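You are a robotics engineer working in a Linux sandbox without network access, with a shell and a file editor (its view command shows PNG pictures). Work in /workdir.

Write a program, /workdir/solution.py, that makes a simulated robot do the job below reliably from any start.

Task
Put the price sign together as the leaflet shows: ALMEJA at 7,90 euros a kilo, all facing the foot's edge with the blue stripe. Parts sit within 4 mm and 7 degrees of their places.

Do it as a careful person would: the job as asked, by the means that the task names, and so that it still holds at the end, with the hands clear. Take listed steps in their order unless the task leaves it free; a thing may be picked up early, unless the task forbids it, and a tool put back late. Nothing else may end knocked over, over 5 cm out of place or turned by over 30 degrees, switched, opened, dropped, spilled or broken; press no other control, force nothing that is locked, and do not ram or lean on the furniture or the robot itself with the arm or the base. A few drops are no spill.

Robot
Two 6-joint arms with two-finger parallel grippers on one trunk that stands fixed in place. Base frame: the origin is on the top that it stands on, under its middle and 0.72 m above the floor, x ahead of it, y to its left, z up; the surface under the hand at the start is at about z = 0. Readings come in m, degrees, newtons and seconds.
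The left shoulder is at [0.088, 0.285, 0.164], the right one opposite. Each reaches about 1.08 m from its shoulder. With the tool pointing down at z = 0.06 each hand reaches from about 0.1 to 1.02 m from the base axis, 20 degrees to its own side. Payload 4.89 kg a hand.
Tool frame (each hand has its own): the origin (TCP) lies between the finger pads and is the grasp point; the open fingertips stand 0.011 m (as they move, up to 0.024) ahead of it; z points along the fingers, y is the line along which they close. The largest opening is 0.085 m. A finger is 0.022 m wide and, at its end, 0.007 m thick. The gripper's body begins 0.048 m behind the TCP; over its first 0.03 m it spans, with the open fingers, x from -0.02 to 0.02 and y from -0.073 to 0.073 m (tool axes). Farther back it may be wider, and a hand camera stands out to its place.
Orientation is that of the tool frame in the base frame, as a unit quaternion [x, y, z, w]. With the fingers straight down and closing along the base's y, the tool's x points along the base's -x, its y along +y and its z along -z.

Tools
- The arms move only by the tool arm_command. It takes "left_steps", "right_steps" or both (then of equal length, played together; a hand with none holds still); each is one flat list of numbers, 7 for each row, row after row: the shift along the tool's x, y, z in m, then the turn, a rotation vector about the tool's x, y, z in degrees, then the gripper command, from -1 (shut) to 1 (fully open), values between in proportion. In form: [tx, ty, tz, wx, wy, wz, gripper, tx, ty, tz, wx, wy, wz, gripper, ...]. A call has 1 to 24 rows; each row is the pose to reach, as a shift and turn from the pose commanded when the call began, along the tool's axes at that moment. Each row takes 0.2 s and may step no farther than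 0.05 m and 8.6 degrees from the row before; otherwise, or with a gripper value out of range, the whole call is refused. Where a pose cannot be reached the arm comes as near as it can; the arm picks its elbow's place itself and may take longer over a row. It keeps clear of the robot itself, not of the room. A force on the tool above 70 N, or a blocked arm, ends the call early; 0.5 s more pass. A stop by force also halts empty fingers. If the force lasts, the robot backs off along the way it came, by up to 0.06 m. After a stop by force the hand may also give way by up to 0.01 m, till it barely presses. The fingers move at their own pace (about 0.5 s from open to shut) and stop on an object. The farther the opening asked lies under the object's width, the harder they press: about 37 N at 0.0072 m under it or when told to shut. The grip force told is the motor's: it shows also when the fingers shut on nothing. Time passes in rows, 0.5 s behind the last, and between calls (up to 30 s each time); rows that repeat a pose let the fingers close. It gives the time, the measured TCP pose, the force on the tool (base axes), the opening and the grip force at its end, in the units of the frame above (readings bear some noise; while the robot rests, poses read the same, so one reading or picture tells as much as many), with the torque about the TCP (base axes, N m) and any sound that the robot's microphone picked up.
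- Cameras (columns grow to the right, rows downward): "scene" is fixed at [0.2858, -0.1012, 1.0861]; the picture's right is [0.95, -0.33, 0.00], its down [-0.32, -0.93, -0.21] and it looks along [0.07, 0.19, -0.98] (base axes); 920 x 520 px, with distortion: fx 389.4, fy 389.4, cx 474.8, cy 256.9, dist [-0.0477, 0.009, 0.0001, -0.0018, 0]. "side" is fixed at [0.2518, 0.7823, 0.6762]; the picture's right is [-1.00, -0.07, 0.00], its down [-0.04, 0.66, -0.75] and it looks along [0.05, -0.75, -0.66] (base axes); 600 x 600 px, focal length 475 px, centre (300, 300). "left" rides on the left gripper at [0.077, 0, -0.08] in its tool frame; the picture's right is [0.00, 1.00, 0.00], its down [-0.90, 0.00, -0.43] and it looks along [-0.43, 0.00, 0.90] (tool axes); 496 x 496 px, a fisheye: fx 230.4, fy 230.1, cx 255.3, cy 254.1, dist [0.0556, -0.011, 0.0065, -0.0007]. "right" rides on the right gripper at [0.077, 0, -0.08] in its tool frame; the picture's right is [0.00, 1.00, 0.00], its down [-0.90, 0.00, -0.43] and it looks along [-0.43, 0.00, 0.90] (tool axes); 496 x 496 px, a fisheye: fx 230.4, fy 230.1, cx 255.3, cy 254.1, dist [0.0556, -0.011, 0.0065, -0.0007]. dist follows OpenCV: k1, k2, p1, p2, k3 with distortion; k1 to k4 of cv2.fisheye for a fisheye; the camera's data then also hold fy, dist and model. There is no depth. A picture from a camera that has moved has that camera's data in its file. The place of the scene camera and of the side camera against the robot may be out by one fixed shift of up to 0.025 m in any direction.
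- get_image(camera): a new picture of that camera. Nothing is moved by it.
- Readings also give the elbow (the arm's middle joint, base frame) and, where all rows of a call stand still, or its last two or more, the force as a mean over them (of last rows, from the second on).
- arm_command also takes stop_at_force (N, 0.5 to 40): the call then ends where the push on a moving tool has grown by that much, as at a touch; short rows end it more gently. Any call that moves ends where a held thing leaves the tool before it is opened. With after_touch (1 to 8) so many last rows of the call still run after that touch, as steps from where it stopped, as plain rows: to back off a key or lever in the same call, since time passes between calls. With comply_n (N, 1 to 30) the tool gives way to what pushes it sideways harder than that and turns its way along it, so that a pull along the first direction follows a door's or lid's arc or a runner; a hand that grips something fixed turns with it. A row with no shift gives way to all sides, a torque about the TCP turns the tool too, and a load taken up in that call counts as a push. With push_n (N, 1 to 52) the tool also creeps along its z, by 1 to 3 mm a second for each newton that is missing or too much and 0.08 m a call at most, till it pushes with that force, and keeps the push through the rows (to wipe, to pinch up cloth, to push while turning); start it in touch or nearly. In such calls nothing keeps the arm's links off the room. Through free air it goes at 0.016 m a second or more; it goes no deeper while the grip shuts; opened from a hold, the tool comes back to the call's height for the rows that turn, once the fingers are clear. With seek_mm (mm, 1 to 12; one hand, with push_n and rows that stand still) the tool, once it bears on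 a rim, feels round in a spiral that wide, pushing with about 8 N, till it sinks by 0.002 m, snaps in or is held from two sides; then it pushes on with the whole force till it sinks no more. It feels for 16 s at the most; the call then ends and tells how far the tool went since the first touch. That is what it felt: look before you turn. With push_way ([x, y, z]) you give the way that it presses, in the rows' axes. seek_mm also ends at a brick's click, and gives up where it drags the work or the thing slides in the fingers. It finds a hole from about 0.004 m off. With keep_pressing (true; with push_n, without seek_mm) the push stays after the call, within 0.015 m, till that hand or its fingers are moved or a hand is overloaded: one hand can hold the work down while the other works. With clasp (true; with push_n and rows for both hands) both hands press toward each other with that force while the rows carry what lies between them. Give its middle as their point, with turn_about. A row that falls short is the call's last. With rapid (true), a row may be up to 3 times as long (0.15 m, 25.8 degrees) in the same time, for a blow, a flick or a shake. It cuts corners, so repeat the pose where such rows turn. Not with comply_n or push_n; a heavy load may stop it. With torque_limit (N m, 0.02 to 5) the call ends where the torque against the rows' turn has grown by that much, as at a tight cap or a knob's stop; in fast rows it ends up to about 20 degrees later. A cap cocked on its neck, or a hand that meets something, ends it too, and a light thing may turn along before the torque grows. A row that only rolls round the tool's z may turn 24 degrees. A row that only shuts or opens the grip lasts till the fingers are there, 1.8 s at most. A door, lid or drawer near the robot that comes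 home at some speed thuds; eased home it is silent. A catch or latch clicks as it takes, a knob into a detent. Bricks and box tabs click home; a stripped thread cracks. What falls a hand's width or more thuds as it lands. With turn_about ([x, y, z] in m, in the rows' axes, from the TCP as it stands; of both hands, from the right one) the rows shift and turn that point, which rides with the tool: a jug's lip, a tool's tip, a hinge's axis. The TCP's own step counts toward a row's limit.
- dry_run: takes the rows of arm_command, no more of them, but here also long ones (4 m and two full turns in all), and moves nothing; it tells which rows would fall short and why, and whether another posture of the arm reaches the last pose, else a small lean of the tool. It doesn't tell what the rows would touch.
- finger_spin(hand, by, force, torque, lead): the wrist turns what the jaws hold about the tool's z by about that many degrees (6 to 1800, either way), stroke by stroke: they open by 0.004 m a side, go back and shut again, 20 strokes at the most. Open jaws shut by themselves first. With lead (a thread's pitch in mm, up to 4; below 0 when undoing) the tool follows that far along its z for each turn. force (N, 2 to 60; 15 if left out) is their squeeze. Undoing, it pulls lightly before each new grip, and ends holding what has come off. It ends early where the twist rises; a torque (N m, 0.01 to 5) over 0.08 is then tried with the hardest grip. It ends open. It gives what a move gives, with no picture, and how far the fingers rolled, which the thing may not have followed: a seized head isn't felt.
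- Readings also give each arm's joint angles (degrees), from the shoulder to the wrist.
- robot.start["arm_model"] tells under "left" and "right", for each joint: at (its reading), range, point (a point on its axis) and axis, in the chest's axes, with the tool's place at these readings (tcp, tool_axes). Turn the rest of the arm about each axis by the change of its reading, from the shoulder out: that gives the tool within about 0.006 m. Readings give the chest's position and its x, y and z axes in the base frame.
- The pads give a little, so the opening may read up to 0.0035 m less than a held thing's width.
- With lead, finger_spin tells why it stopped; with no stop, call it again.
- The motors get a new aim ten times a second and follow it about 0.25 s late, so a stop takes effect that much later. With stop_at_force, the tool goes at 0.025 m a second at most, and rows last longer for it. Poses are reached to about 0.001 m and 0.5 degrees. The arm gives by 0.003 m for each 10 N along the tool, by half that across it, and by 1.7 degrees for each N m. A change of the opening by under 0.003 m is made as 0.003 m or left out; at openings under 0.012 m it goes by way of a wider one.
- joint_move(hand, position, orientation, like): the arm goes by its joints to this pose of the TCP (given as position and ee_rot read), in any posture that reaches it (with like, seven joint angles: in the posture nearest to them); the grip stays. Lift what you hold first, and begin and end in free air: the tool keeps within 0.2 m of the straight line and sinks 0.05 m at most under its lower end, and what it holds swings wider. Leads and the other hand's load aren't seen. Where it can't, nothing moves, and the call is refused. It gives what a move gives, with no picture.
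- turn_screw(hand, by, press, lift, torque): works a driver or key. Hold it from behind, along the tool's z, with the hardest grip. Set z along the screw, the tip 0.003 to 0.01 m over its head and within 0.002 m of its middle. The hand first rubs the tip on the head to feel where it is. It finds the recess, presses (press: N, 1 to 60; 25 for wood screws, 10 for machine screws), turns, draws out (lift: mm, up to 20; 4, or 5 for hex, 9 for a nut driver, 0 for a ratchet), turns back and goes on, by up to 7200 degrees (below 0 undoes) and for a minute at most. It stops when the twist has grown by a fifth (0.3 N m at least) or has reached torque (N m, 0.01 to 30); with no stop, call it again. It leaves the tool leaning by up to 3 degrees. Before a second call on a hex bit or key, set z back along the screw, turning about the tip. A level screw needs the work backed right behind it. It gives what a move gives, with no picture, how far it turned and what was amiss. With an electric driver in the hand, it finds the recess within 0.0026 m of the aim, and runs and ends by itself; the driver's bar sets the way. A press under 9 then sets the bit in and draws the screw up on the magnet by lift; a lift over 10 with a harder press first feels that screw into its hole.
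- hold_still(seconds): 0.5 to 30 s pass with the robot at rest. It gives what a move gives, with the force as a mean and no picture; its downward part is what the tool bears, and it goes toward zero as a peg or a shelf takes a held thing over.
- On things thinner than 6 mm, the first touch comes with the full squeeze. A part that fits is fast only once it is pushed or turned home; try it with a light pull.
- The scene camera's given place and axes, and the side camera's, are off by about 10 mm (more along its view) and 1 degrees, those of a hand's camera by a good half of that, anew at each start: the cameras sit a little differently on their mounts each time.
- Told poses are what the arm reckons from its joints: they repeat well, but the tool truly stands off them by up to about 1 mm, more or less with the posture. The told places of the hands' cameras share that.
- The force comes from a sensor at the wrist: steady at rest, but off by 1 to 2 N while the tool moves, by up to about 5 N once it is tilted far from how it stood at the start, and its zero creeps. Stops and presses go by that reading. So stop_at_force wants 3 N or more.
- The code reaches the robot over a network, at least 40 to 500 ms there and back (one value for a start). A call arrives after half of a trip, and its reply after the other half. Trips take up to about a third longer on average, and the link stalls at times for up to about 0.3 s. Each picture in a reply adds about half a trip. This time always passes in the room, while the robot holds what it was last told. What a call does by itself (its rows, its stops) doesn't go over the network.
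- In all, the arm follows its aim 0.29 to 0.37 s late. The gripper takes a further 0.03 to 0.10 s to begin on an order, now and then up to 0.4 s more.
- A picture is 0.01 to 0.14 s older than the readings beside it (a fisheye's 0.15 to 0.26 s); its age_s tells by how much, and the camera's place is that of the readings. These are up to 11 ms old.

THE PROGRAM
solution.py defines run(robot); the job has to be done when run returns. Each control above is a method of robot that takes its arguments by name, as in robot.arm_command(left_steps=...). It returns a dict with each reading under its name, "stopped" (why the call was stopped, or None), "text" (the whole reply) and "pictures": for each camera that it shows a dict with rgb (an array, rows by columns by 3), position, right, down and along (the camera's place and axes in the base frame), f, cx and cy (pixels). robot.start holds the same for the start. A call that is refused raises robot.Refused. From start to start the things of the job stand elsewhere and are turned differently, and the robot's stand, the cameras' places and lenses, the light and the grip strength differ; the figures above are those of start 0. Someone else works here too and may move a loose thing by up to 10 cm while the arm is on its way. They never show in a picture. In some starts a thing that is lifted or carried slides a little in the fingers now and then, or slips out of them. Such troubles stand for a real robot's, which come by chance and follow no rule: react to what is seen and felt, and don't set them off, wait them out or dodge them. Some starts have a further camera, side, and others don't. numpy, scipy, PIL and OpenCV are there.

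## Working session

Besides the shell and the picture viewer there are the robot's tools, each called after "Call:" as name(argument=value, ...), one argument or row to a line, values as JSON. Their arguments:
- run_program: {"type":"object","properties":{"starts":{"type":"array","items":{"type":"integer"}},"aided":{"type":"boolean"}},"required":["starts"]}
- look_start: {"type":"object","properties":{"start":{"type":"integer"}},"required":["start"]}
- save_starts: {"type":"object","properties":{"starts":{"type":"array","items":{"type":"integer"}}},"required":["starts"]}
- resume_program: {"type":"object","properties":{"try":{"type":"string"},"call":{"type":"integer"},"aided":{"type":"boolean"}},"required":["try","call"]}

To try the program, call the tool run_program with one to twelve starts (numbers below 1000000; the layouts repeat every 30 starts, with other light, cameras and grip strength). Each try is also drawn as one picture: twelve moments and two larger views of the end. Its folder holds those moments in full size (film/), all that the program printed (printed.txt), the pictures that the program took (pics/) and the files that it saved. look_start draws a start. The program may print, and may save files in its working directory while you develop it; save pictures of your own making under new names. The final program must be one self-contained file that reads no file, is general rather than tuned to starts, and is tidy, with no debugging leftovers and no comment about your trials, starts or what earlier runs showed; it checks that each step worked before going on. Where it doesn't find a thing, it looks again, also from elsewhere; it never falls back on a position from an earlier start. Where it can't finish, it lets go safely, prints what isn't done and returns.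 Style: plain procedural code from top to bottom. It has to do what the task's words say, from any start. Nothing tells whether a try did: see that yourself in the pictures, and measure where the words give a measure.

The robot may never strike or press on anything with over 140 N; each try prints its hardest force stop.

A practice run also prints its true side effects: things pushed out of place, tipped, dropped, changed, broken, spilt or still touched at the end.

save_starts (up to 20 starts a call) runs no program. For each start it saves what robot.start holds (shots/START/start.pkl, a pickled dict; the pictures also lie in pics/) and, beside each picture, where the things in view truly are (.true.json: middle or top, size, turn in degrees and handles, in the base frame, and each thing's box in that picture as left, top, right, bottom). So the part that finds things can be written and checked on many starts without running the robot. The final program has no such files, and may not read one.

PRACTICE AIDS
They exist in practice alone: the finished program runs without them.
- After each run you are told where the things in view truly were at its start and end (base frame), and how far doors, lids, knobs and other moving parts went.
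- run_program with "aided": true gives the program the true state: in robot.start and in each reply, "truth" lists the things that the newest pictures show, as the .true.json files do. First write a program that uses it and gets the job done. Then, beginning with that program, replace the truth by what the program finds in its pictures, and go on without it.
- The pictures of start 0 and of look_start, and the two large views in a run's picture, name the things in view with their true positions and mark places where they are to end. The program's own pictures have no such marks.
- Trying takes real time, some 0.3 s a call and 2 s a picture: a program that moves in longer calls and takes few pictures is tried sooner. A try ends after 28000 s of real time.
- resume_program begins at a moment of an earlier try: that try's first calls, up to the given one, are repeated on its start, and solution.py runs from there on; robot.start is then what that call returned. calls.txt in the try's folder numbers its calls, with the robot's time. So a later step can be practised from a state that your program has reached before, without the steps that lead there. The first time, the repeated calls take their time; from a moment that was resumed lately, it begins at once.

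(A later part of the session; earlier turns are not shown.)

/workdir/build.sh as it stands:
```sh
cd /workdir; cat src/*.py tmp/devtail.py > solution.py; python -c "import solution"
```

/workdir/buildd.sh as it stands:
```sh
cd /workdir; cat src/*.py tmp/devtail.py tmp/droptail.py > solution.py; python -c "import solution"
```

```bash
cd /workdir; cat src/i_do.py; cat tmp/devtail.py tmp/droptail.py; cat t2.py
```

```text
# ---------------------------------------------------------------- keeping track

THIN = 0.02         # a part thinner than this lies square between the pads, and can only slide and swivel there
# The agreement, on the whole and at the least, that close views must show.
PROOF = {"foot": (0.22, 0.17), "stem": (0.15, 0.1), "holder": (0.3, 0.25), "plate": (0.3, 0.22), "tile": (0.2, 0.12)}


def update_holds(cell):
    for hand, (name, _) in cell.held.items():
        cell.held[hand] = name, inv(cell.tool[hand]) @ cell.things[name]


def refit(cell, views, leeways, blurs):
    """Fits things to these views, and keeps what is known of the holds in step."""
    fit(cell, views, cell.things, leeways, blurs, SLACK)
    update_holds(cell)


def confirm(cell, views, name):
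    """Makes sure that the views show a thing at its pose. A pose that outlasts new surveys needs less proof."""
    if name in cell.strays and (over := upside_down(cell, views, name)) is not None:
        cell.things[name] = over
        cell.seated.discard(name)
        update_holds(cell)
        raise Trouble(f"the {name} is the other way up")
    seen = agreement(cell, views, name, cell.things)
    note("confirm", name, seen.whole, seen.least)
    if np.divide((seen.whole, seen.least), PROOF[kind_of(name)]).min() < 0.75 ** cell.doubts.count(name):
        cell.doubts.append(name)
        raise Lost(f"the {name} is not where it should be")


def check_surroundings(cell, views):
    """Makes sure that none of the large things in sight has been moved."""
    for name in {*FLAT, "holder"} & set(resting(cell)):
        scene = dict(cell.things)
        fit(cell, views, scene, {name: SNUG}, (4, 2.5, 1.5, 1))
        seen = agreement(cell, views, name, scene)
        if seen.points > 80:
            note("around", name, seen.whole, seen.least)
        if seen.points > 80 and seen.whole < 0.2 * 0.75 ** cell.doubts.count(name):
            cell.doubts.append(name)
            raise Lost(f"the {name} has been moved")


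def in_fingers(cell, hand, shift_mm, degrees):
    """The leeway of a held part."""
    askew = 0.3 if cell.width[hand] < THIN else degrees
    return np.r_[[shift_mm / 1000] * 3, np.radians([askew, degrees, askew])]


def track_held(cell, views, hand):
    """Finds how a part sits in the fingers, where it may have slid or turned."""
    name, before = cell.held[hand]
    pads = cell.tool[hand] @ shift(z=fingertip(cell.width[hand]) - 0.008)
    if cell.width[hand] < THIN:
        cell.things[name] = squared_to(cell.things[name], pads[:3, 1], pads[:3, 3])
    expected, spread = cell.things[name], in_fingers(cell, hand, 5, 8)
    refit(cell, views, {name: spread}, (4, 2.5, *FINE))
    seen = agreement(cell, views, name, cell.things)
    if seen.least < 0.4:
        slides = [pads @ shift(x, 0, z) @ turn("y", angle) @ inv(pads) @ expected
                  for x, z, angle in grid((-0.02, -0.01, 0, 0.01, 0.02), (-0.01, 0, 0.01), (-36, -18, 0, 18, 36))]
        score, T = best_fit(cell, views, name, cell.things, slides, spread, COARSE)
        if score > seen.score + 0.07:
            cell.things[name] = T
            refit(cell, views, {name: spread}, FINE)
    note("held", name, to_twist(cell.held[hand][1] @ inv(before)))
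    confirm(cell, views, name)


def track_sign(cell, views, more_leeways=()):
    """Fits the sign as far as it is built, together with the part that is on its way in."""
    before = cell.things["foot"]
    fit(cell, views, cell.things, {"foot": leeway(2, 0.01, 0.3, 1)}, (4, 2.5, *FINE), SLACK)
    for name in cell.seated - {"foot"}:
        cell.things[name] = cell.things["foot"] @ inv(before) @ cell.things[name]
    leeways = {**dict.fromkeys(cell.seated, IN_SEAT), "foot": leeway(0.5, 0.01, 0.3, 0.3), **dict(more_leeways)}
    refit(cell, views, leeways, (2.5, *FINE))
    confirm(cell, views, "holder" if "holder" in cell.seated else "foot")


# ---------------------------------------------------------------- handling

STEM_TURNS = [about_middle("stem", turn("x", over) @ turn("z", about)) for over, about in grid((0, 180), (0, 180))]
AIMS, AIM_STEP = [(0, 0), (0, 1), (0, -1), (1, 0), (-1, 0), (1, 1), (-1, -1), (1, -1), (-1, 1)], 0.0018


def close_on(cell, hand, name, grip):
    """From the stand-off, goes in and shuts the fingers on a part."""
    tool = cell.things[name] @ grip.pose
    glide(cell, hand, tool @ shift(z=-STAND_OFF))
    short = feel(cell, hand, tool, 0.005, 5)
    if short < 0.003:
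        set_grip(cell, hand, 0)
        note("closed", name, short, cell.width[hand], grip.width)
        if -0.0035 < cell.width[hand] - grip.width < 0.003:
            cell.held_width[hand] = cell.width[hand]
            return
    set_grip(cell, hand, max(grip.opening, cell.width[hand] + 0.005))
    glide(cell, hand, tool @ shift(z=-STAND_OFF))
    raise Lost(f"the {hand} hand did not get the {name}")


def let_go(cell, hand):
    """Opens the fingers and backs away."""
    opening = present_grip(cell, hand).opening
    del cell.held[hand]
    set_grip(cell, hand, opening)
    glide(cell, hand, cell.tool[hand] @ shift(z=-STAND_OFF), 0.012)


def pick_up(cell, hand, name, grip):
    tool = cell.things[name] @ grip.pose
    set_grip(cell, hand, grip.opening)
    go_to(cell, hand, tool @ shift(z=-STAND_OFF), [tool, shift(z=RISE) @ tool])
    views = [look(cell, hand)]
    refit(cell, views, {name: leeway(1.5, 2, 0.7)}, (2.5, *FINE))
    settle(cell, views, name)
    confirm(cell, views, name)
    check_surroundings(cell, views)
    close_on(cell, hand, name, grip)
    cell.held[hand] = name, inv(grip.pose)
    if feel(cell, hand, shift(z=0.02) @ cell.tool[hand], 0.004, 15) > 0.004:
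        let_go(cell, hand)
        raise Lost(f"the {name} does not come free")
    glide(cell, hand, shift(z=RISE - 0.02) @ cell.tool[hand])


def hand_over(cell, giver, name, plan):
    """The other hand takes the part in the air."""
    taker, grip = OTHER[giver], plan.second_grip
    go_to(cell, giver, plan.meeting @ plan.grip.pose)
    set_grip(cell, taker, grip.opening)
    travel(cell, taker, plan.meeting @ grip.pose @ shift(z=-STAND_OFF))
    track_held(cell, [look(cell, hand) for hand in HANDS], giver)
    if not hands_clear(present_grip(cell, giver), grip, 0.004):
        raise Trouble(f"the {name} has slid in the fingers")
    close_on(cell, taker, name, grip)
    cell.held[taker] = name, inv(cell.tool[taker]) @ cell.things[name]
    let_go(cell, giver)
    park(cell, giver)


def fetch(cell, name, plan):
    """Gets a part into a hand as planned. Returns that hand."""
    note("plan", name, plan, cell.things[name], cell.things[name])
    if plan.hand not in cell.held:
        pick_up(cell, plan.hand, name, plan.grip)
    if plan.second_grip is None:
        return plan.hand
    hand_over(cell, plan.hand, name, plan)
    return OTHER[plan.hand]


def set_aside(cell, name):
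    """Sets a part down, turned as it is, on a bare patch of the table away from where it is now."""
    bare = top_view(cell, cell.overview, "grey", 0.004, resting(cell)) < -0.4
    room = cv2.distanceTransform(bare.astype(np.uint8), cv2.DIST_L2, 5) * MAP_STEP
    spots = grid(MAP_X[::6], MAP_Y[::6], [0])[room[::6, ::6].ravel() > norm(extent_of(name)) / 2 + 0.01]
    spots = spots[np.argsort(norm(spots - centre_of(cell, name), axis=1))][:24:3]
    balls = moved(cell.things[name], part_balls(name))
    underneath = centre_of(cell, name) * [1, 1, 0] + UP * (balls[:, 2] - balls[:, 3]).min()
    goals = [pose(spot - underneath) @ cell.things[name] for spot in spots]
    plan = plan_carry(cell, name, goals, handover=False)
    if plan is None:
        raise Lost(f"there is no way to set the {name} aside")
    hand = fetch(cell, name, plan)
    tool = goals[plan.goal] @ inv(cell.held[hand][1])
    go_to(cell, hand, shift(z=RISE) @ tool, [tool])
    feel(cell, hand, shift(z=-0.006) @ tool, 0.004, 4)
    let_go(cell, hand)


def drag(cell, name):
    """Slides a flat part, under a fingertip, to where there is more room round it."""
    plan = plan_drag(cell, name) if name != "holder" and abs(cell.things[name][2, 1]) > 0.85 else None
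    if plan is None:
        raise Lost(f"the {name} is out of reach")
    hand, press, way = plan
    tool = cell.things[name] @ press.pose
    note("drag", name, hand, way.round(3), float(np.degrees(np.arccos(-tool[2, 2]))))
    set_grip(cell, hand, 0)
    go_to(cell, hand, tool @ shift(z=-STAND_OFF), [tool, pose(way) @ tool])
    if 0.001 < feel(cell, hand, tool @ shift(z=0.006), 0.003, 3) < 0.012:
        start = cell.tool[hand]
        play(cell, hand, line(start, pose(way) @ start, [0, 0, 0, *eased(13)]), push_n=4, push_way=[float(v) for v in -start[2, :3]])
        cell.things[name] = pose(way) @ cell.things[name]
    glide(cell, hand, cell.tool[hand] @ shift(z=-STAND_OFF), 0.012)


def sink(cell, hand, home, depth):
    """Lowers a held part into its socket, till it stands on the bottom. On the rim, it is tried a little aside."""
    name = cell.held[hand][0]
    for x, y in AIMS:
        aim = pose(from_side(cell.things["foot"], x, y, 0) * AIM_STEP) @ home
        glide(cell, hand, shift(z=depth + 0.005) @ aim)
        heights = [np.inf]
        # Brushing the rim ends a move too, so it goes on for as long as the part gets deeper.
        while len(heights) < 2 or heights[-1] < heights[-2] - 0.001:
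            heights.append(feel(cell, hand, shift(z=-0.008) @ aim, 0.002, 4) - 0.008)
            note("aim", x, y, heights[-1])
            if heights[-1] < -0.0065:
                raise Lost(f"the {name} found no bottom")
            if heights[-1] < 0.0035:
                return
    raise Trouble(f"the {name} did not go in")


def put_in(cell, hand, name):
    """Brings the held part over its place, lines it up under the other hand's eye, and sets it in."""
    parent, _, depth = STEPS[name]
    watcher = OTHER[hand]

    def over_place(height):
        return place_of(cell, name) @ shift(z=height) @ inv(cell.held[hand][1])

    way = [over_place(0), over_place(RISE), over_place(0) @ shift(z=-STAND_OFF)]
    go_to(cell, hand, way[1], way)
    mouth = apply(place_of(cell, name), 0.015 * UP)
    sides = [[from_side(cell.things["foot"], x, y, 0.7) for y in (-1, 1)] for x in (-0.6, 0.6)]
    views = [look_at(cell, watcher, parent, mouth, sides[0], 0.18, way), look(cell, hand)]
    track_held(cell, views, hand)
    track_sign(cell, views, {name: in_fingers(cell, hand, 1.5, 2)})
    check_surroundings(cell, views)
    note("high", name, to_twist(inv(place_of(cell, name)) @ cell.things[name]))
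    if not close_to(way[0], over_place(0), 0.01, 7):
        raise Trouble(f"the {name} has slid in the fingers")

    glide(cell, hand, over_place(RISE))
    try:
        if feel(cell, hand, over_place(depth + 0.007), 0.005, 4) > 0.003:
            raise Trouble(f"the {name} met something above its place")
        views = [look(cell, watcher), look_at(cell, watcher, parent, mouth, sides[1], 0.18, way), look(cell, hand)]
        track_held(cell, views, hand)
        track_sign(cell, views, {name: in_fingers(cell, hand, 1.5, 2)})
        note("low", name, to_twist(inv(place_of(cell, name)) @ cell.things[name]))
        sink(cell, hand, over_place(0), depth)
    except Trouble:
        if hand in cell.held:
            glide(cell, hand, shift(z=way[1][2, 3] - cell.tool[hand][2, 3]) @ cell.tool[hand], 0.01)
        raise
    let_go(cell, hand)
    views = [look(cell, watcher), look(cell, hand)]
    track_sign(cell, views, {name: SNUG})
    confirm(cell, views, name)
    note("done", name, to_twist(inv(place_of(cell, name)) @ cell.things[name]))
    if not sits_well(cell, name):
        raise Lost(f"the {name} does not sit well")


def in_the_way(cell, name):
    """A part that has to go before this one can be done, or None: a wrong tile in its pocket, or the holder over the stem."""
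    if name == "stem" and "holder" in cell.things:
        if "stem" in cell.things and cell.failures != 5:
            lifted = np.array([moved(shift(z=up) @ cell.things["stem"], part_balls("stem")) for up in np.linspace(0.01, RISE, 5)])
            return "holder" if thing_gaps({"holder": cell.things["holder"]}, lifted).min() < 0.003 else None
        return "holder" if cell.failures in (1, 5) else None
    return next((other for other, T in without(cell.things, name, *cell.seated).items()
                 if kind_of(other) == "tile" and apart(T, place_of(cell, name))[0] < 0.01), None)


def inspect(cell, names):
    """Looks at parts in their places, from two sides in front of the sign."""
    sides = [from_side(cell.things["foot"], x, -1, 0.7) for x in (-0.6, 0.6)]
    hand = "left" if centre_of(cell, "foot")[1] + 0.1 * sum(sides)[1] > 0 else "right"
    target = np.mean([centre_of(cell, name) for name in names], axis=0)
    park(cell, OTHER[hand])
    views = [look_at(cell, hand, names[0], target, [side], 0.2) for side in sides]
    track_sign(cell, views)
    for name in names:
        refit(cell, views, {name: IN_SEAT}, (2.5, *FINE))
        confirm(cell, views, name)
        if kind_of(name) in SLEEVES:
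            read_face(cell, views[0], name)
        note("final", name, to_twist(inv(place_of(cell, name)) @ cell.things.get(name, np.eye(4))))
        if name not in cell.things or not sits_well(cell, name):
            cell.seated.discard(name)
            raise Lost(f"the {name} does not sit well")


def assemble(cell, name):
    """Gets a part into its place."""
    if not cell.held and (other := in_the_way(cell, name)) is not None:
        set_aside(cell, other)
        survey(cell)
    find_part(cell, name)
    turns = STEM_TURNS if name == "stem" else [np.eye(4)]
    goals = [place_of(cell, name) @ T for T in turns]
    cell.things[name] = min((cell.things[name] @ T for T in turns), key=lambda T: apart(T, goals[0])[1])
    update_holds(cell)
    if not cell.held and sits_well(cell, name):
        inspect(cell, [name])
    else:
        plan = plan_carry(cell, name, goals)
        if plan is None or (cell.held and cell.failures == 6):
            (set_aside if cell.held else drag)(cell, name)
            raise Lost(f"there was no good grip on the {name}")
        hand = fetch(cell, name, plan)
        cell.held[hand] = name, cell.held[hand][1] @ inv(turns[plan.goal])
        cell.things[name] = cell.tool[hand] @ cell.held[hand][1]
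        put_in(cell, hand, name)
    cell.seated.add(name)


# ---------------------------------------------------------------- the job

def build_sign(cell):
    """Goes through the steps, and takes stock again when one fails. Tells whether the sign is done."""
    lost, failures_in_all = True, 0
    while cell.failures < 12 and failures_in_all < 40:
        try:
            if lost:
                survey(cell)
                lost = False
            if not cell.calibrated:
                calibrate(cell)
            missing = in_hands(cell) + [name for name in STEPS if name not in cell.seated]
            if not missing:
                inspect(cell, list(STEPS)[1:])
                return True
            if missing[0] not in STEPS:
                set_aside(cell, missing[0])
                continue
            assemble(cell, missing[0])
            cell.failures, cell.doubts = 0, []
        except (Trouble, cell.robot.Refused) as trouble:
            note("TROUBLE")
            print(f"Trying again: {trouble}.")
            cell.failures, failures_in_all = cell.failures + 1, failures_in_all + 1
            lost = lost or isinstance(trouble, Lost) or cell.failures % 3 == 0
    return False


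def withdraw(cell, hand):
    """Puts down what the hand still holds, and parks it."""
    try:
        if hand in cell.held:
            set_aside(cell, cell.held[hand][0])
        park(cell, hand)
    except (Trouble, cell.robot.Refused) as trouble:
        print(f"The {hand} hand is not parked: {trouble}.")


def run(robot):
    cell = new_cell(robot)
    for hand in HANDS:
        glide(cell, hand, shift(z=max(0, SURVEY_HEIGHT + 0.02 - cell.tool[hand][2, 3])) @ cell.tool[hand])
    done = build_sign(cell)
    for hand in sorted(HANDS, key=lambda hand: hand not in cell.held):
        withdraw(cell, hand)
    missing = [name for name in STEPS if name not in cell.seated]
    print("The sign is put together." if done else f"Not done: {', '.join(missing) or 'the last check of the sign'}.")


# ======== dev only
import pickle, time, traceback
PEND=[]; LOG=[]; CELL=[]; NP=[0]; NCALL=[0]
OUT=[]; _print=print
def out(*a): OUT.append(' '.join(map(str,a)))
def print(*a):
    out(*a)
    if a and 'SOUND' not in str(a[0]) and 'test drop' not in str(a[0]) and 'left the tool' not in str(a): _print(*[str(x).replace('Trying again: ','') for x in a])
def _fmt(a):
    if isinstance(a,float): return f"{a:.4g}"
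    if isinstance(a,np.ndarray) and a.shape==(6,): return str(np.round(np.r_[a[:3]*1000,np.degrees(a[3:])],1).tolist())
    return str(a)
def _grip(g,T):
    t=T@g.pose; return f"w{g.width*1000:.0f} at{np.round(apply(g.pose,np.array([0,0,fingertip(g.width)]))*1000).astype(int)} lean{np.degrees(np.arccos(-t[2,2])):.0f}"
def note(tag,*a):
    if tag=='locate' and len(a[0].split())>1 and 'ALM' not in a[0]: return
    if tag=='faces': LOG.append((tag,a)); return
    if tag=='plan':
        n,p,T,G=a; out(f'#{NCALL[0]} plan',n,p.hand,_grip(p.grip,T),'=>' if p.second_grip else '->',_grip(p.second_grip or p.grip,place_of(CELL[0],n) if STEPS[n][0] in CELL[0].seated else G)); return
    LOG.append(('note',(NCALL[0],tag,a)))
    if tag=='locate':
        if a[2]: PEND.append(f'{a[0]}:{a[1]:.2f}')
        return
    if tag in('settle','wayup'): PEND.append(f'{tag}:{a[1]:.2f}/{a[2]:.2f}'+(f'/{a[3]:.0f}' if tag=='settle' else '')); return
    if tag=='locate' and 0: pass
    if tag in('confirm','around'): PEND.append(f'{"~"*(tag=="around")}{a[0]}:{a[1]:.2f}/{a[2]:.2f}'); return
    out(f'#{NCALL[0]}',tag,*map(_fmt,a),*PEND); PEND.clear()
_look=look
def look(cell,hand,**k):
    CELL[:]=[cell]
    v=_look(cell,hand,**k); v.n=NP[0]; NP[0]+=1
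    ok,buf=cv2.imencode('.png',v.lens['rgb']); 
    LOG.append(('view',dict(n=v.n,hand=hand,png=buf,cam={k:x for k,x in v.lens.items() if k!='rgb'},tool=dict(cell.tool),joints=dict(cell.joints),width=dict(cell.width),robot=v.robot)))
    return v
_fit=fit
def fit(cell,views,things,leeways,blurs,slack=None,mounts=None):
    before=dict(things); m=dict(cell.mount); s=[v.slack for v in views]
    _fit(cell,views,things,leeways,blurs,slack,mounts)
    if things is cell.things or mounts is not None:
        LOG.append(('fit',dict(call=NCALL[0],views=[v.n for v in views],before=before,after=dict(things),leeways=leeways,blurs=blurs,mount0=m,mount=dict(cell.mount),slack0=s,slack=[v.slack for v in views],held=dict(cell.held))))
class Proxy:
    def __init__(s,r): s.r=r; s.start=r.start; s.Refused=r.Refused
    def __getattr__(s,k):
        def f(**kw):
            r=getattr(s.r,k)(**kw); NCALL[0]+=1
            if r.get('stopped') and 'as was asked' not in r['stopped']: print(f'#{NCALL[0]} STOP',r.get('stopped')[:70])
            LOG.append(('call',dict(n=NCALL[0],k=k,kw={a:b for a,b in kw.items() if 'steps' not in a},text=r.get('text'),truth=r.get('truth') if k=='get_image' else None)))
            for l in (r.get('text') or '').split('\n'):
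                if any(w in l for w in('ound','lick','hud','heard')): print(f'#{NCALL[0]} SOUND',l[:100])
            return r
        return f
_run=run
def run(robot):
    t=time.process_time()
    try: _run(Proxy(robot))
    except Exception: print(*PEND); print(traceback.format_exc()[-500:])
    print('cpu',round(time.process_time()-t),'pics',NP[0],'calls',NCALL[0])
    pickle.dump(LOG,open('log.pkl','wb')); open('notes.txt','w').write('\n'.join(OUT)+'\n')


# ======== dev only: lets each flat part fall once, to practise the recovery
DROPPED=set(); TRIES={}; _pick_up=pick_up; _assemble=assemble; RNG=np.random.default_rng()
def pick_up(cell,hand,name,grip):
    _pick_up(cell,hand,name,grip)
    if name not in DROPPED and kind_of(name) in DROPKINDS:
        DROPPED.add(name)
        glide(cell,hand,shift(*RNG.uniform(-0.02,0.02,2),0.06)@cell.tool[hand]@turn('x',RNG.uniform(-8,8))@turn('y',RNG.uniform(-8,8)))
        del cell.held[hand]; set_grip(cell,hand,cell.width[hand]+0.03); out('== TEST DROP',name)
        raise Lost('test drop '+name)
def assemble(cell,name):
    TRIES[name]=TRIES.get(name,0)+1
    if TRIES[name]>7 and not cell.held and kind_of(name) in('plate','tile'):
        print('== SKIP',name); del STEPS[name]; cell.things.pop(name,None); return
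    _assemble(cell,name)
DROPKINDS=('plate','tile')
from s37 import *
import dev
dev.note=lambda *a:None
L=load_log('018_start1')
for n in (243,249,282,288):
    ks=[k for k,f in enumerate(L.fits) if f['call']==n and '0 tile' in f['leeways']]
    cell,views,f=log_fit(L,ks[0],False); cell.seated|={'stem','holder','ALMEJA plate','7 tile','9 tile'}
    track_held(cell,views,'left'); track_sign(cell,views,{'0 tile':in_fingers(cell,'left',1.5,2)})
    t=to_twist(inv(place_of(cell,'0 tile'))@cell.things['0 tile']); s=agreement(cell,views,'0 tile',cell.things); print(n,(t[:3]*1000).round(1),np.degrees(t[3:]).round(1),round(s.whole,2),round(s.least,2))
```

```bash
cd /workdir; export OMP_NUM_THREADS=1; sed -i 's/askew = 0.3 if cell.width/askew = 0.05 if cell.width/' src/i_do.py; sh build.sh; python t2.py; cat s48.py; cat runs/018_start1/notes.txt | sed -n 1,200p | cut -c1-170 | grep -n "0 tile" | head -30
```

```text
243 [ 0.9 -0.7 70.6] [-0.1  0.2 -1. ] 0.52 0.46
249 [-0.8  0.1 16.1] [-0.6  0.3  1.6] 0.42 0.38
282 [ 0.1 -1.  72.4] [-0.5  0.4  1.5] 0.48 0.47
288 [-1.7 -0.4 16.7] [-1.3  0.7  1.1] 0.44 0.42
# end errors by the last truth in the logs: against the foot / against the parent
from dev import *
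def tp(t,n): return pose(t['centre'])@turn('z',t['yaw'])@pose(-middle_of(n))
def errors(tr):
    P={n:tp(tr[TN[n]],n) for n in ['foot',*STEPS] if TN[n] in tr}; P['foot'][2,3]=0
    if 'stem' in P and P['stem'][:3,0]@P['foot'][:3,0]<0: P['stem']=P['stem']@turn('z',180)
    I={'foot':P['foot']}; out=[]
    for n,(p,pl,_) in STEPS.items():
        I[n]=I[p]@pl; m=pose(middle_of(n))
        if n in P and p in P:
            a=apart(I[n]@m,P[n]@m); b=apart(P[p]@pl@m,P[n]@m); out.append((n,a[0]*1000,a[1],b[0]*1000,b[1],tr[TN[n]].get('tilt',0)))
    return out
if __name__=='__main__':
  for pat in sys.argv[1:]:
    for run in sorted(glob.glob(f'runs/{pat}*')):
        try: L=load_log(run[5:])
        except Exception: continue
        print(run[5:],' '.join(f'{n[:2]} {a:.1f}/{b:.0f}|{c:.1f}/{d:.0f}' for n,a,b,c,d,t in errors(truth_at(L,len(L.calls),len(L.calls)))))
32:#173 print unread 0 tile 45.13 unread 0 tile:0.64/0.62
57:#228 plan 0 tile left w6 at[ 0  0 44] lean14 -> w6 at[ 0  0 44] lean15
58:#236 closed 0 tile 0.001065 0.0061 0.006 0 tile:0.46/0.46 ~tile block:0.74/0.72
59:#243 held 0 tile [-0.9, -0.1, 0.7, -0.8, 0.4, 0.9]
60:#243 high 0 tile [0.7, -0.6, 70.6, 0.5, 0.3, -2.0] 0 tile:0.52/0.47 holder:0.51/0.46 ~plate block:0.65/0.49 ~foot:0.69/0.69 ~holder:0.51/0.48 ~tile block:0.70/0.64
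61:#249 held 0 tile [0.2, 0.1, 1.8, -0.5, -0.1, 1.2]
62:#249 low 0 tile [-0.6, 0.1, 16.1, 0.0, -0.1, -0.8] 0 tile:0.45/0.39 holder:0.54/0.47
82:Trying again: the 0 tile did not go in.
83:#277 plan 0 tile left w6 at[ 0 -1 46] lean15 -> w6 at[ 0 -1 46] lean15
84:#282 held 0 tile [-0.3, -0.3, -1.3, 0.0, 0.9, -2.2]
85:#282 high 0 tile [-0.4, -0.3, 72.6, 0.7, 1.2, 1.0] 0 tile:0.50/0.47 holder:0.50/0.46 ~plate block:0.67/0.51 ~foot:0.70/0.70 ~holder:0.49/0.47 ~tile block:0.73/0.69
86:#288 held 0 tile [-0.0, 0.8, 1.4, 1.1, 0.5, -0.7]
87:#288 low 0 tile [-1.7, -0.3, 16.8, -1.6, 0.9, 2.0] 0 tile:0.46/0.44 holder:0.53/0.49
89:#294 done 0 tile [0.2, 0.4, -0.2, 0.5, -0.4, 0.7] holder:0.58/0.54 0 tile:0.48/0.40
104:#326 final 0 tile [0.6, 0.9, -1.1, -0.3, 0.2, -0.3] 0 tile:0.62/0.55
```

```bash
cd /workdir; cp -r src bak/src_018; sh buildd.sh
```

```text
(no output)
```

Call:
run_program(
  starts=[8,10,13,19],
  aided=true,
)

```text
start 8: the program ran to its end; ended at 3280 s after 1030 calls; force stops 0; side effects: none; picture: runs/019_start8/film.png
truly, at the start (base frame, m): sign foot middle [0.199, -0.042, 0.02], turned -7.0 degrees; sign stem middle [0.246, -0.173, 0.006], turned -95.0 degrees; tile holder middle [0.181, -0.263, 0.028], turned 41.0 degrees; clam name plate middle [0.434, -0.417, 0.033], turned -103.0 degrees; seven tile middle [0.257, 0.139, 0.044], turned -109.0 degrees; nine tile middle [0.338, 0.112, 0.044], turned -109.0 degrees; zero tile middle [0.201, 0.237, 0.044], turned -109.0 degrees; kilo tile middle [0.281, 0.209, 0.044], turned -109.0 degrees; leaflet middle [0.57, -0.008, 0.133], turned -85.0 degrees; two tile middle [0.362, 0.182, 0.044], turned -109.0 degrees; tile block middle [0.269, 0.174, 0.011], turned -109.0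 degrees; mussel name plate middle [0.351, -0.398, 0.033], turned -103.0 degrees; four tile middle [0.177, 0.167, 0.044], turned -109.0 degrees; plate block middle [0.341, -0.395, 0.02], turned -103.0 degrees
truly, at the end (base frame, m): sign foot middle [0.199, -0.042, 0.02], turned -7.0 degrees; sign stem middle [0.201, 0.02, 0.042], turned -7.0 degrees; tile holder middle [0.212, 0.1, 0.043], turned -10.0 degrees; clam name plate middle [0.372, -0.19, 0.023], turned 5.0 degrees; seven tile middle [0.237, 0.195, 0.015], turned -11.0 degrees; nine tile middle [0.298, -0.069, 0.009], turned 173.0 degrees; zero tile middle [0.137, 0.06, 0.003], turned -17.0 degrees; kilo tile middle [0.306, 0.189, 0.02], turned -10.0 degrees; mussel name plate middle [0.35, -0.398, 0.033], turned -103.0 degrees; plate block middle [0.34, -0.395, 0.02], turned -103.0 degrees; two tile middle [0.365, 0.184, 0.044], turned -109.0 degrees
the stem is not where it should be.
there was no good grip on the 7 tile.
there was no good grip on the 7 tile.
there was no good grip on the 7 tile.
there was no good grip on the 7 tile.
there was no good grip on the 7 tile.
there was no good grip on the 7 tile.
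== SKIP 7 tile
there was no good grip on the 0 tile.
there was no good grip on the 0 tile.
there was no good grip on the 0 tile.
there was no good grip on the 0 tile.
there was no good grip on the 0 tile.
there was no good grip on the 0 tile.
== SKIP 0 tile
the ALMEJA plate is the other way up.
the ALMEJA plate is not where it should be.
the holder is not where it should be.
the foot is not to be seen.
the foot is not to be seen.
the foot is not to be seen.
the foot is not to be seen.
the foot is not to be seen.
the foot is not to be seen.
the foot is not to be seen.
the foot is not to be seen.
the foot is not to be seen.
Not done: ALMEJA plate.
cpu 497 pics 320 calls 1030

start 10: the program ran to its end; ended at 1653 s after 580 calls; force stops 0; side effects: none; picture: runs/019_start10/film.png
truly, at the start (base frame, m): sign foot middle [0.342, -0.058, 0.02], turned 44.0 degrees; sign stem middle [0.354, -0.193, 0.006], turned -98.0 degrees; tile holder middle [0.267, -0.204, 0.02], turned -177.0 degrees; clam name plate middle [0.499, -0.365, 0.033], turned -84.0 degrees; seven tile middle [0.281, 0.127, 0.044], turned -96.0 degrees; nine tile middle [0.365, 0.118, 0.044], turned -96.0 degrees; zero tile middle [0.204, 0.209, 0.044], turned -96.0 degrees; kilo tile middle [0.289, 0.2, 0.044], turned -96.0 degrees; leaflet middle [0.605, -0.012, 0.133], turned -87.0 degrees; two tile middle [0.373, 0.191, 0.044], turned -96.0 degrees; mussel name plate middle [0.414, -0.373, 0.033], turned -84.0 degrees; plate block middle [0.404, -0.374, 0.02], turned -84.0 degrees; tile block middle [0.285, 0.163, 0.011], turned -96.0 degrees; four tile middle [0.196, 0.136, 0.044], turned -96.0 degrees
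truly, at the end (base frame, m): sign foot middle [0.342, -0.058, 0.02], turned 44.0 degrees; sign stem middle [0.337, -0.052, 0.065], turned 44.0 degrees; tile holder middle [0.342, -0.058, 0.136], turned 44.0 degrees; clam name plate middle [0.354, -0.069, 0.146], turned 44.0 degrees; seven tile middle [0.282, -0.092, 0.199], turned 44.0 degrees; nine tile middle [0.314, -0.061, 0.199], turned 44.0 degrees; zero tile middle [0.347, -0.03, 0.199], turned 44.0 degrees; kilo tile middle [0.378, 0.001, 0.199], turned 44.0 degrees; mussel name plate middle [0.415, -0.373, 0.033], turned -84.0 degrees; plate block middle [0.405, -0.374, 0.02], turned -84.0 degrees; two tile middle [0.373, 0.191, 0.044], turned -96.0 degrees
the holder slipped out of the left hand.
the ALMEJA plate is the other way up.
the ALMEJA plate is the other way up.
the 7 tile is not where it should be.
The sign is put together.
cpu 248 pics 168 calls 580

start 13: the program ran to its end; ended at 2003 s after 643 calls; force stops 0; side effects: none; picture: runs/019_start13/film.png
truly, at the start (base frame, m): sign foot middle [0.324, 0.016, 0.02], turned -4.0 degrees; sign stem middle [0.317, -0.091, 0.006], turned -78.0 degrees; tile holder middle [0.269, -0.316, 0.036], turned -98.0 degrees; clam name plate middle [0.416, -0.268, 0.033], turned -100.0 degrees; seven tile middle [0.286, 0.14, 0.044], turned -90.0 degrees; nine tile middle [0.371, 0.141, 0.044], turned -90.0 degrees; zero tile middle [0.201, 0.214, 0.044], turned -90.0 degrees; kilo tile middle [0.286, 0.214, 0.044], turned -90.0 degrees; leaflet middle [0.596, 0.011, 0.133], turned -87.0 degrees; mussel name plate middle [0.336, -0.253, 0.033], turned -100.0 degrees; two tile middle [0.371, 0.215, 0.044], turned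 -90.0 degrees; plate block middle [0.322, -0.251, 0.02], turned -100.0 degrees; tile block middle [0.286, 0.177, 0.011], turned -90.0 degrees
truly, at the end (base frame, m): sign foot middle [0.324, 0.016, 0.02], turned -4.0 degrees; sign stem middle [0.325, 0.023, 0.065], turned -4.0 degrees; tile holder middle [0.324, 0.016, 0.136], turned -4.0 degrees; clam name plate middle [0.324, -0.001, 0.146], turned -4.0 degrees; seven tile middle [0.259, 0.037, 0.199], turned -4.0 degrees; nine tile middle [0.303, 0.034, 0.199], turned -4.0 degrees; zero tile middle [0.348, 0.031, 0.199], turned -4.0 degrees; kilo tile middle [0.392, 0.028, 0.199], turned -4.0 degrees; two tile middle [0.377, 0.22, 0.044], turned -89.0 degrees; mussel name plate middle [0.329, -0.252, 0.033], turned -100.0 degrees; plate block middle [0.32, -0.25, 0.02], turned -100.0 degrees
the print of the ALMEJA plate is not to be seen.
there was no good grip on the ALMEJA plate.
there was no good grip on the 7 tile.
there was no good grip on the 7 tile.
there was no good grip on the 0 tile.
there was no good grip on the kg tile.
The sign is put together.
cpu 285 pics 180 calls 643

start 19: the program ran to its end; ended at 1873 s after 530 calls; force stops 0; side effects: none; picture: runs/019_start19/film.png
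truly, at the start (base frame, m): sign foot middle [0.292, 0.077, 0.02], turned -172.0 degrees; sign stem middle [0.284, -0.064, 0.006], turned -118.0 degrees; tile holder middle [0.196, -0.158, 0.033], turned -47.0 degrees; clam name plate middle [0.367, -0.285, 0.033], turned -95.0 degrees; seven tile middle [0.314, 0.209, 0.044], turned -84.0 degrees; nine tile middle [0.399, 0.218, 0.044], turned -84.0 degrees; zero tile middle [0.222, 0.273, 0.044], turned -84.0 degrees; kilo tile middle [0.306, 0.282, 0.044], turned -84.0 degrees; leaflet middle [0.589, -0.006, 0.133], turned -94.0 degrees; two tile middle [0.391, 0.292, 0.044], turned -84.0 degrees
truly, at the end (base frame, m): sign foot middle [0.292, 0.077, 0.02], turned -172.0 degrees; sign stem middle [0.293, 0.07, 0.065], turned -172.0 degrees; tile holder middle [0.292, 0.077, 0.136], turned -172.0 degrees; clam name plate middle [0.48, -0.269, 0.003], turned -80.0 degrees; seven tile middle [0.361, 0.069, 0.199], turned -172.0 degrees; nine tile middle [0.222, 0.141, 0.01], turned -102.0 degrees; zero tile middle [0.222, 0.275, 0.044], turned -84.0 degrees; kilo tile middle [0.306, 0.284, 0.044], turned -84.0 degrees; mussel name plate middle [0.282, -0.277, 0.033], turned -95.0 degrees; plate block middle [0.272, -0.276, 0.02], turned -95.0 degrees
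the ALMEJA plate is not where it should be.
the right hand did not get the ALMEJA plate.
the ALMEJA plate is not where it should be.
the ALMEJA plate is the other way up.
the ALMEJA plate is not where it should be.
the right hand did not get the ALMEJA plate.
== SKIP ALMEJA plate
the 9 tile slipped out of the left hand.
there was no good grip on the 9 tile.
there was no good grip on the 9 tile.
there was no good grip on the 9 tile.
the plate block is not to be seen.
the plate block is not to be seen.
the plate block is not to be seen.
the plate block is not to be seen.
the plate block is not to be seen.
the plate block is not to be seen.
the plate block is not to be seen.
The left hand is not parked: there is no free way for the left hand.
Not done: 9 tile, 0 tile, kg tile.
cpu 456 pics 160 calls 530
```

```bash
cd /workdir; sh build.sh; cut -c1-230 runs/019_start8/notes.txt | grep -v "^#[0-9]* \(aim\|print\|figure\)" | sed -n 1,175p | cut -c1-200 | tail -130
```

```text
#164 high holder [0.2, 0.0, 70.8, -0.0, 0.3, 0.4] holder:0.75/0.70 foot:0.60/0.46 ~tile block:0.71/0.68 ~foot:0.60/0.46 ~plate block:0.67/0.66
#172 held holder [0.1, 0.0, 0.5, 0.0, -0.1, -0.0]
#172 low holder [0.7, -0.4, 30.3, -0.2, -0.3, -0.2] holder:0.72/0.69 foot:0.64/0.51
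#178 done holder [0.2, 0.3, 1.4, -0.3, 0.0, 0.3] foot:0.69/0.66 holder:0.72/0.69
#183 plan ALMEJA plate right w6 at[ 0  0 25] lean2 -> w6 at[ 0  0 25] lean0
#190 closed ALMEJA plate 0.0005792 0.006 0.006 ALMEJA plate:0.94/0.95 ~plate block:0.76/0.77
#194 SOUND heard: thud
== TEST DROP ALMEJA plate
#194 TROUBLE
Trying again: test drop ALMEJA plate.
#216 plan ALMEJA plate right w6 at[ 0  0 25] lean1 -> w6 at[ 0  0 25] lean0
#226 closed ALMEJA plate 0.0002788 0.006 0.006 wayup:0.93/0.84 ALMEJA plate:0.92/0.94 ~plate block:0.73/0.70
#233 held ALMEJA plate [0.7, -1.0, 0.3, -0.0, -0.1, -0.1]
#233 high ALMEJA plate [0.7, 0.5, 69.4, -0.5, -0.1, 0.1] wayup:0.85/0.57 ALMEJA plate:0.86/0.82 holder:0.71/0.65 ~tile block:0.58/0.47 ~holder:0.70/0.64 ~foot:0.62/0.62 ~plate block:0.65/0.45
#240 held ALMEJA plate [0.3, -0.3, 0.4, 0.0, -0.2, 0.1]
#240 low ALMEJA plate [-0.5, -0.2, 18.9, 0.2, -0.1, -0.4] wayup:0.69/0.46 ALMEJA plate:0.80/0.59 holder:0.71/0.71
#246 done ALMEJA plate [-0.4, -0.8, -0.7, -0.9, -0.0, -0.0] holder:0.66/0.57 wayup:0.70/0.49 ALMEJA plate:0.87/0.57
#251 plan 7 tile left w6 at[ 0  0 44] lean1 -> w6 at[ 0  0 44] lean0
#258 closed 7 tile 0.000401 0.006 0.006 7 tile:0.60/0.59 ~tile block:0.63/0.57 ~foot:0.73/0.68
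#262 SOUND heard: thud
== TEST DROP 7 tile
#262 TROUBLE
Trying again: test drop 7 tile.
#287 drag 7 tile left [-0.008 -0.018 -0.   ] 24.67
#295 TROUBLE
Trying again: there was no good grip on the 7 tile.
#315 drag 7 tile left [0.016 0.012 0.   ] 25.23 foot:0.63 leaflet:0.72 ALMEJA plate:0.61
#321 TROUBLE
Trying again: there was no good grip on the 7 tile.
#343 drag 7 tile left [-0.016 -0.012 -0.   ] 26.07 foot:0.67 leaflet:0.65 ALMEJA plate:0.69
#349 TROUBLE
Trying again: there was no good grip on the 7 tile.
#369 drag 7 tile left [0.016 0.012 0.   ] 25.7 foot:0.60 leaflet:0.77 ALMEJA plate:0.76
#375 TROUBLE
Trying again: there was no good grip on the 7 tile.
#396 drag 7 tile left [0.019 0.118 0.   ] 28.5 foot:0.63 leaflet:0.71 ALMEJA plate:0.69
#401 TROUBLE
Trying again: there was no good grip on the 7 tile.
#422 drag 7 tile left [0.041 0.08  0.   ] 24.97
#428 TROUBLE
Trying again: there was no good grip on the 7 tile.
== SKIP 7 tile
#448 plan 9 tile left w6 at[ 0  0 44] lean1 -> w6 at[ 0  0 44] lean0
#455 closed 9 tile 0.0006745 0.006 0.006 foot:0.60 leaflet:0.72 ALMEJA plate:0.74 9 tile:0.58/0.41 ~tile block:0.66/0.55 ~foot:0.46/0.30
#459 SOUND heard: thud
== TEST DROP 9 tile
#459 TROUBLE
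Trying again: test drop 9 tile.
#482 plan 9 tile left w41 at[ 0 -1 22] lean9 => w6 at[ 0  0 44] lean0
#491 closed 9 tile 0.0004901 0.0408 0.041 wayup:0.52/0.27 9 tile:0.51/0.51 ~tile block:0.75/0.67
#499 held 9 tile [0.2, 0.5, 1.3, 1.0, -1.2, 0.1]
#502 closed 9 tile 0.0008288 0.006 0.006 wayup:0.71/0.46 9 tile:0.72/0.72
#509 held 9 tile [-1.2, 0.5, -0.3, 0.4, -0.1, 0.2]
#509 high 9 tile [1.9, -0.3, 72.6, -0.2, 0.1, -0.2] wayup:0.67/0.53 9 tile:0.66/0.67 holder:0.67/0.64 ~tile block:0.69/0.66 ~holder:0.68/0.64 ~foot:0.68/0.66 ~plate block:0.67/0.49
#516 held 9 tile [0.1, -0.5, 0.8, 0.0, 0.2, 0.0]
#516 low 9 tile [-0.9, 0.0, 19.1, 0.2, -0.0, 0.1] wayup:0.57/0.42 9 tile:0.59/0.56 holder:0.68/0.65
#522 done 9 tile [-0.1, -0.2, -0.3, -0.0, -0.0, 0.1] holder:0.65/0.63 wayup:0.52/0.38 9 tile:0.54/0.51
#522 plan 0 tile left w6 at[ 0  0 44] lean15 -> w6 at[ 0  0 44] lean15
#530 closed 0 tile 0.0007018 0.006 0.006 0 tile:0.56/0.56 ~tile block:0.77/0.76
#534 SOUND heard: thud
== TEST DROP 0 tile
#534 TROUBLE
Trying again: test drop 0 tile.
#555 drag 0 tile right [ 0.096 -0.071  0.   ] 31.47
#560 TROUBLE
Trying again: there was no good grip on the 0 tile.
#583 drag 0 tile right [ 0.111 -0.046  0.   ] 29.26
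#588 TROUBLE
Trying again: there was no good grip on the 0 tile.
#614 drag 0 tile right [ 0.046 -0.111  0.   ] 40.84
#622 TROUBLE
Trying again: there was no good grip on the 0 tile.
#643 drag 0 tile right [ 0.055 -0.023  0.   ] 38.42
#648 TROUBLE
Trying again: there was no good grip on the 0 tile.
#672 drag 0 tile right [ 0.059 -0.008  0.   ] 39.84
#680 TROUBLE
Trying again: there was no good grip on the 0 tile.
#701 drag 0 tile right [ 0.071 -0.055  0.   ] 37.37
#706 TROUBLE
Trying again: there was no good grip on the 0 tile.
== SKIP 0 tile
#724 plan kg tile left w6 at[ 0  0 44] lean1 -> w6 at[ 0  0 44] lean1
#731 closed kg tile 0.0007023 0.006 0.006 foot:0.63 leaflet:0.63 ALMEJA plate:0.73 kg tile:0.72/0.73 ~tile block:0.70/0.60
#735 SOUND heard: thud
== TEST DROP kg tile
#735 TROUBLE
Trying again: test drop kg tile.
#759 plan kg tile left w6 at[ 0  0 18] lean30 => w6 at[ 0  0 44] lean1
#768 closed kg tile 0.0006916 0.006 0.006 settle:0.69/0.69/1 wayup:0.70/0.57 kg tile:0.68/0.70 ~tile block:0.64/0.53
#776 held kg tile [-0.1, 0.2, 0.1, 0.0, -1.5, 0.0]
#779 closed kg tile 0.0005481 0.006 0.006 wayup:0.78/0.52 kg tile:0.74/0.78
#787 held kg tile [0.3, 0.6, -1.0, 0.1, -1.0, -0.1]
#787 high kg tile [0.8, 0.3, 72.9, -0.3, -1.3, 0.1] wayup:0.85/0.58 kg tile:0.84/0.86 holder:0.64/0.63 ~tile block:0.71/0.67 ~holder:0.64/0.64 ~foot:0.63/0.59 ~plate block:0.69/0.51
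#793 held kg tile [0.1, -0.4, 1.1, 0.0, 0.1, 0.0]
#793 low kg tile [-1.2, -0.3, 18.3, -0.2, 0.6, -0.3] wayup:0.76/0.50 kg tile:0.76/0.73 holder:0.68/0.67
#799 done kg tile [0.2, 0.3, -0.4, 0.3, -0.1, 0.2] holder:0.64/0.63 wayup:0.81/0.54 kg tile:0.80/0.82
#804 final holder [0.5, 0.3, 1.3, 0.3, -0.0, 0.3] holder:0.71/0.67 holder:0.71/0.67
#804 TROUBLE wayup:0.32/0.40
Trying again: the ALMEJA plate is the other way up.
#804 plan ALMEJA plate left w6 at[65  0 25] lean6 => w6 at[-65   0  25] lean15
#810 TROUBLE wayup:0.36/0.34 ALMEJA plate:0.42/0.21
Trying again: the ALMEJA plate is not where it should be.
#834 plan ALMEJA plate right w6 at[65  0 25] lean59 -> w6 at[65  0 25] lean60
#841 closed ALMEJA plate 0.0007847 0.0064 0.006 wayup:0.65/0.67 ALMEJA plate:0.85/0.49 ~tile block:0.61/0.52 ~holder:0.45/0.43 ~foot:0.58/0.38
#843 SOUND heard: thud
#847 held ALMEJA plate [-3.7, 0.6, 2.2, -0.0, 2.5, -0.0]
#847 TROUBLE wayup:0.79/0.70 ALMEJA plate:0.84/0.74 holder:0.00/0.00
Trying again: the holder is not where it should be.
#867 TROUBLE foot:0.26 foot:0.26
Trying again: the foot is not to be seen.
#886 TROUBLE foot:0.29 foot:0.29
Trying again: the foot is not to be seen.
#905 TROUBLE foot:0.30 foot:0.30
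Trying again: the foot is not to be seen.
#924 TROUBLE foot:0.26 foot:0.25
Trying again: the foot is not to be seen.
#945 TROUBLE foot:0.29 foot:0.30
Trying again: the foot is not to be seen.
#964 TROUBLE foot:0.26 foot:0.27
Trying again: the foot is not to be seen.
#983 TROUBLE foot:0.27 foot:0.27
Trying again: the foot is not to be seen.
#1003 TROUBLE foot:0.31 foot:0.32
Trying again: the foot is not to be seen.
#1024 TROUBLE foot:0.30 foot:0.31
Trying again: the foot is not to be seen.
#1024 plan ALMEJA plate right w6 at[65  0 29] lean0 -> w6 at[65  0 29] lean57
Not done: ALMEJA plate.
cpu 497 pics 320 calls 1030
```

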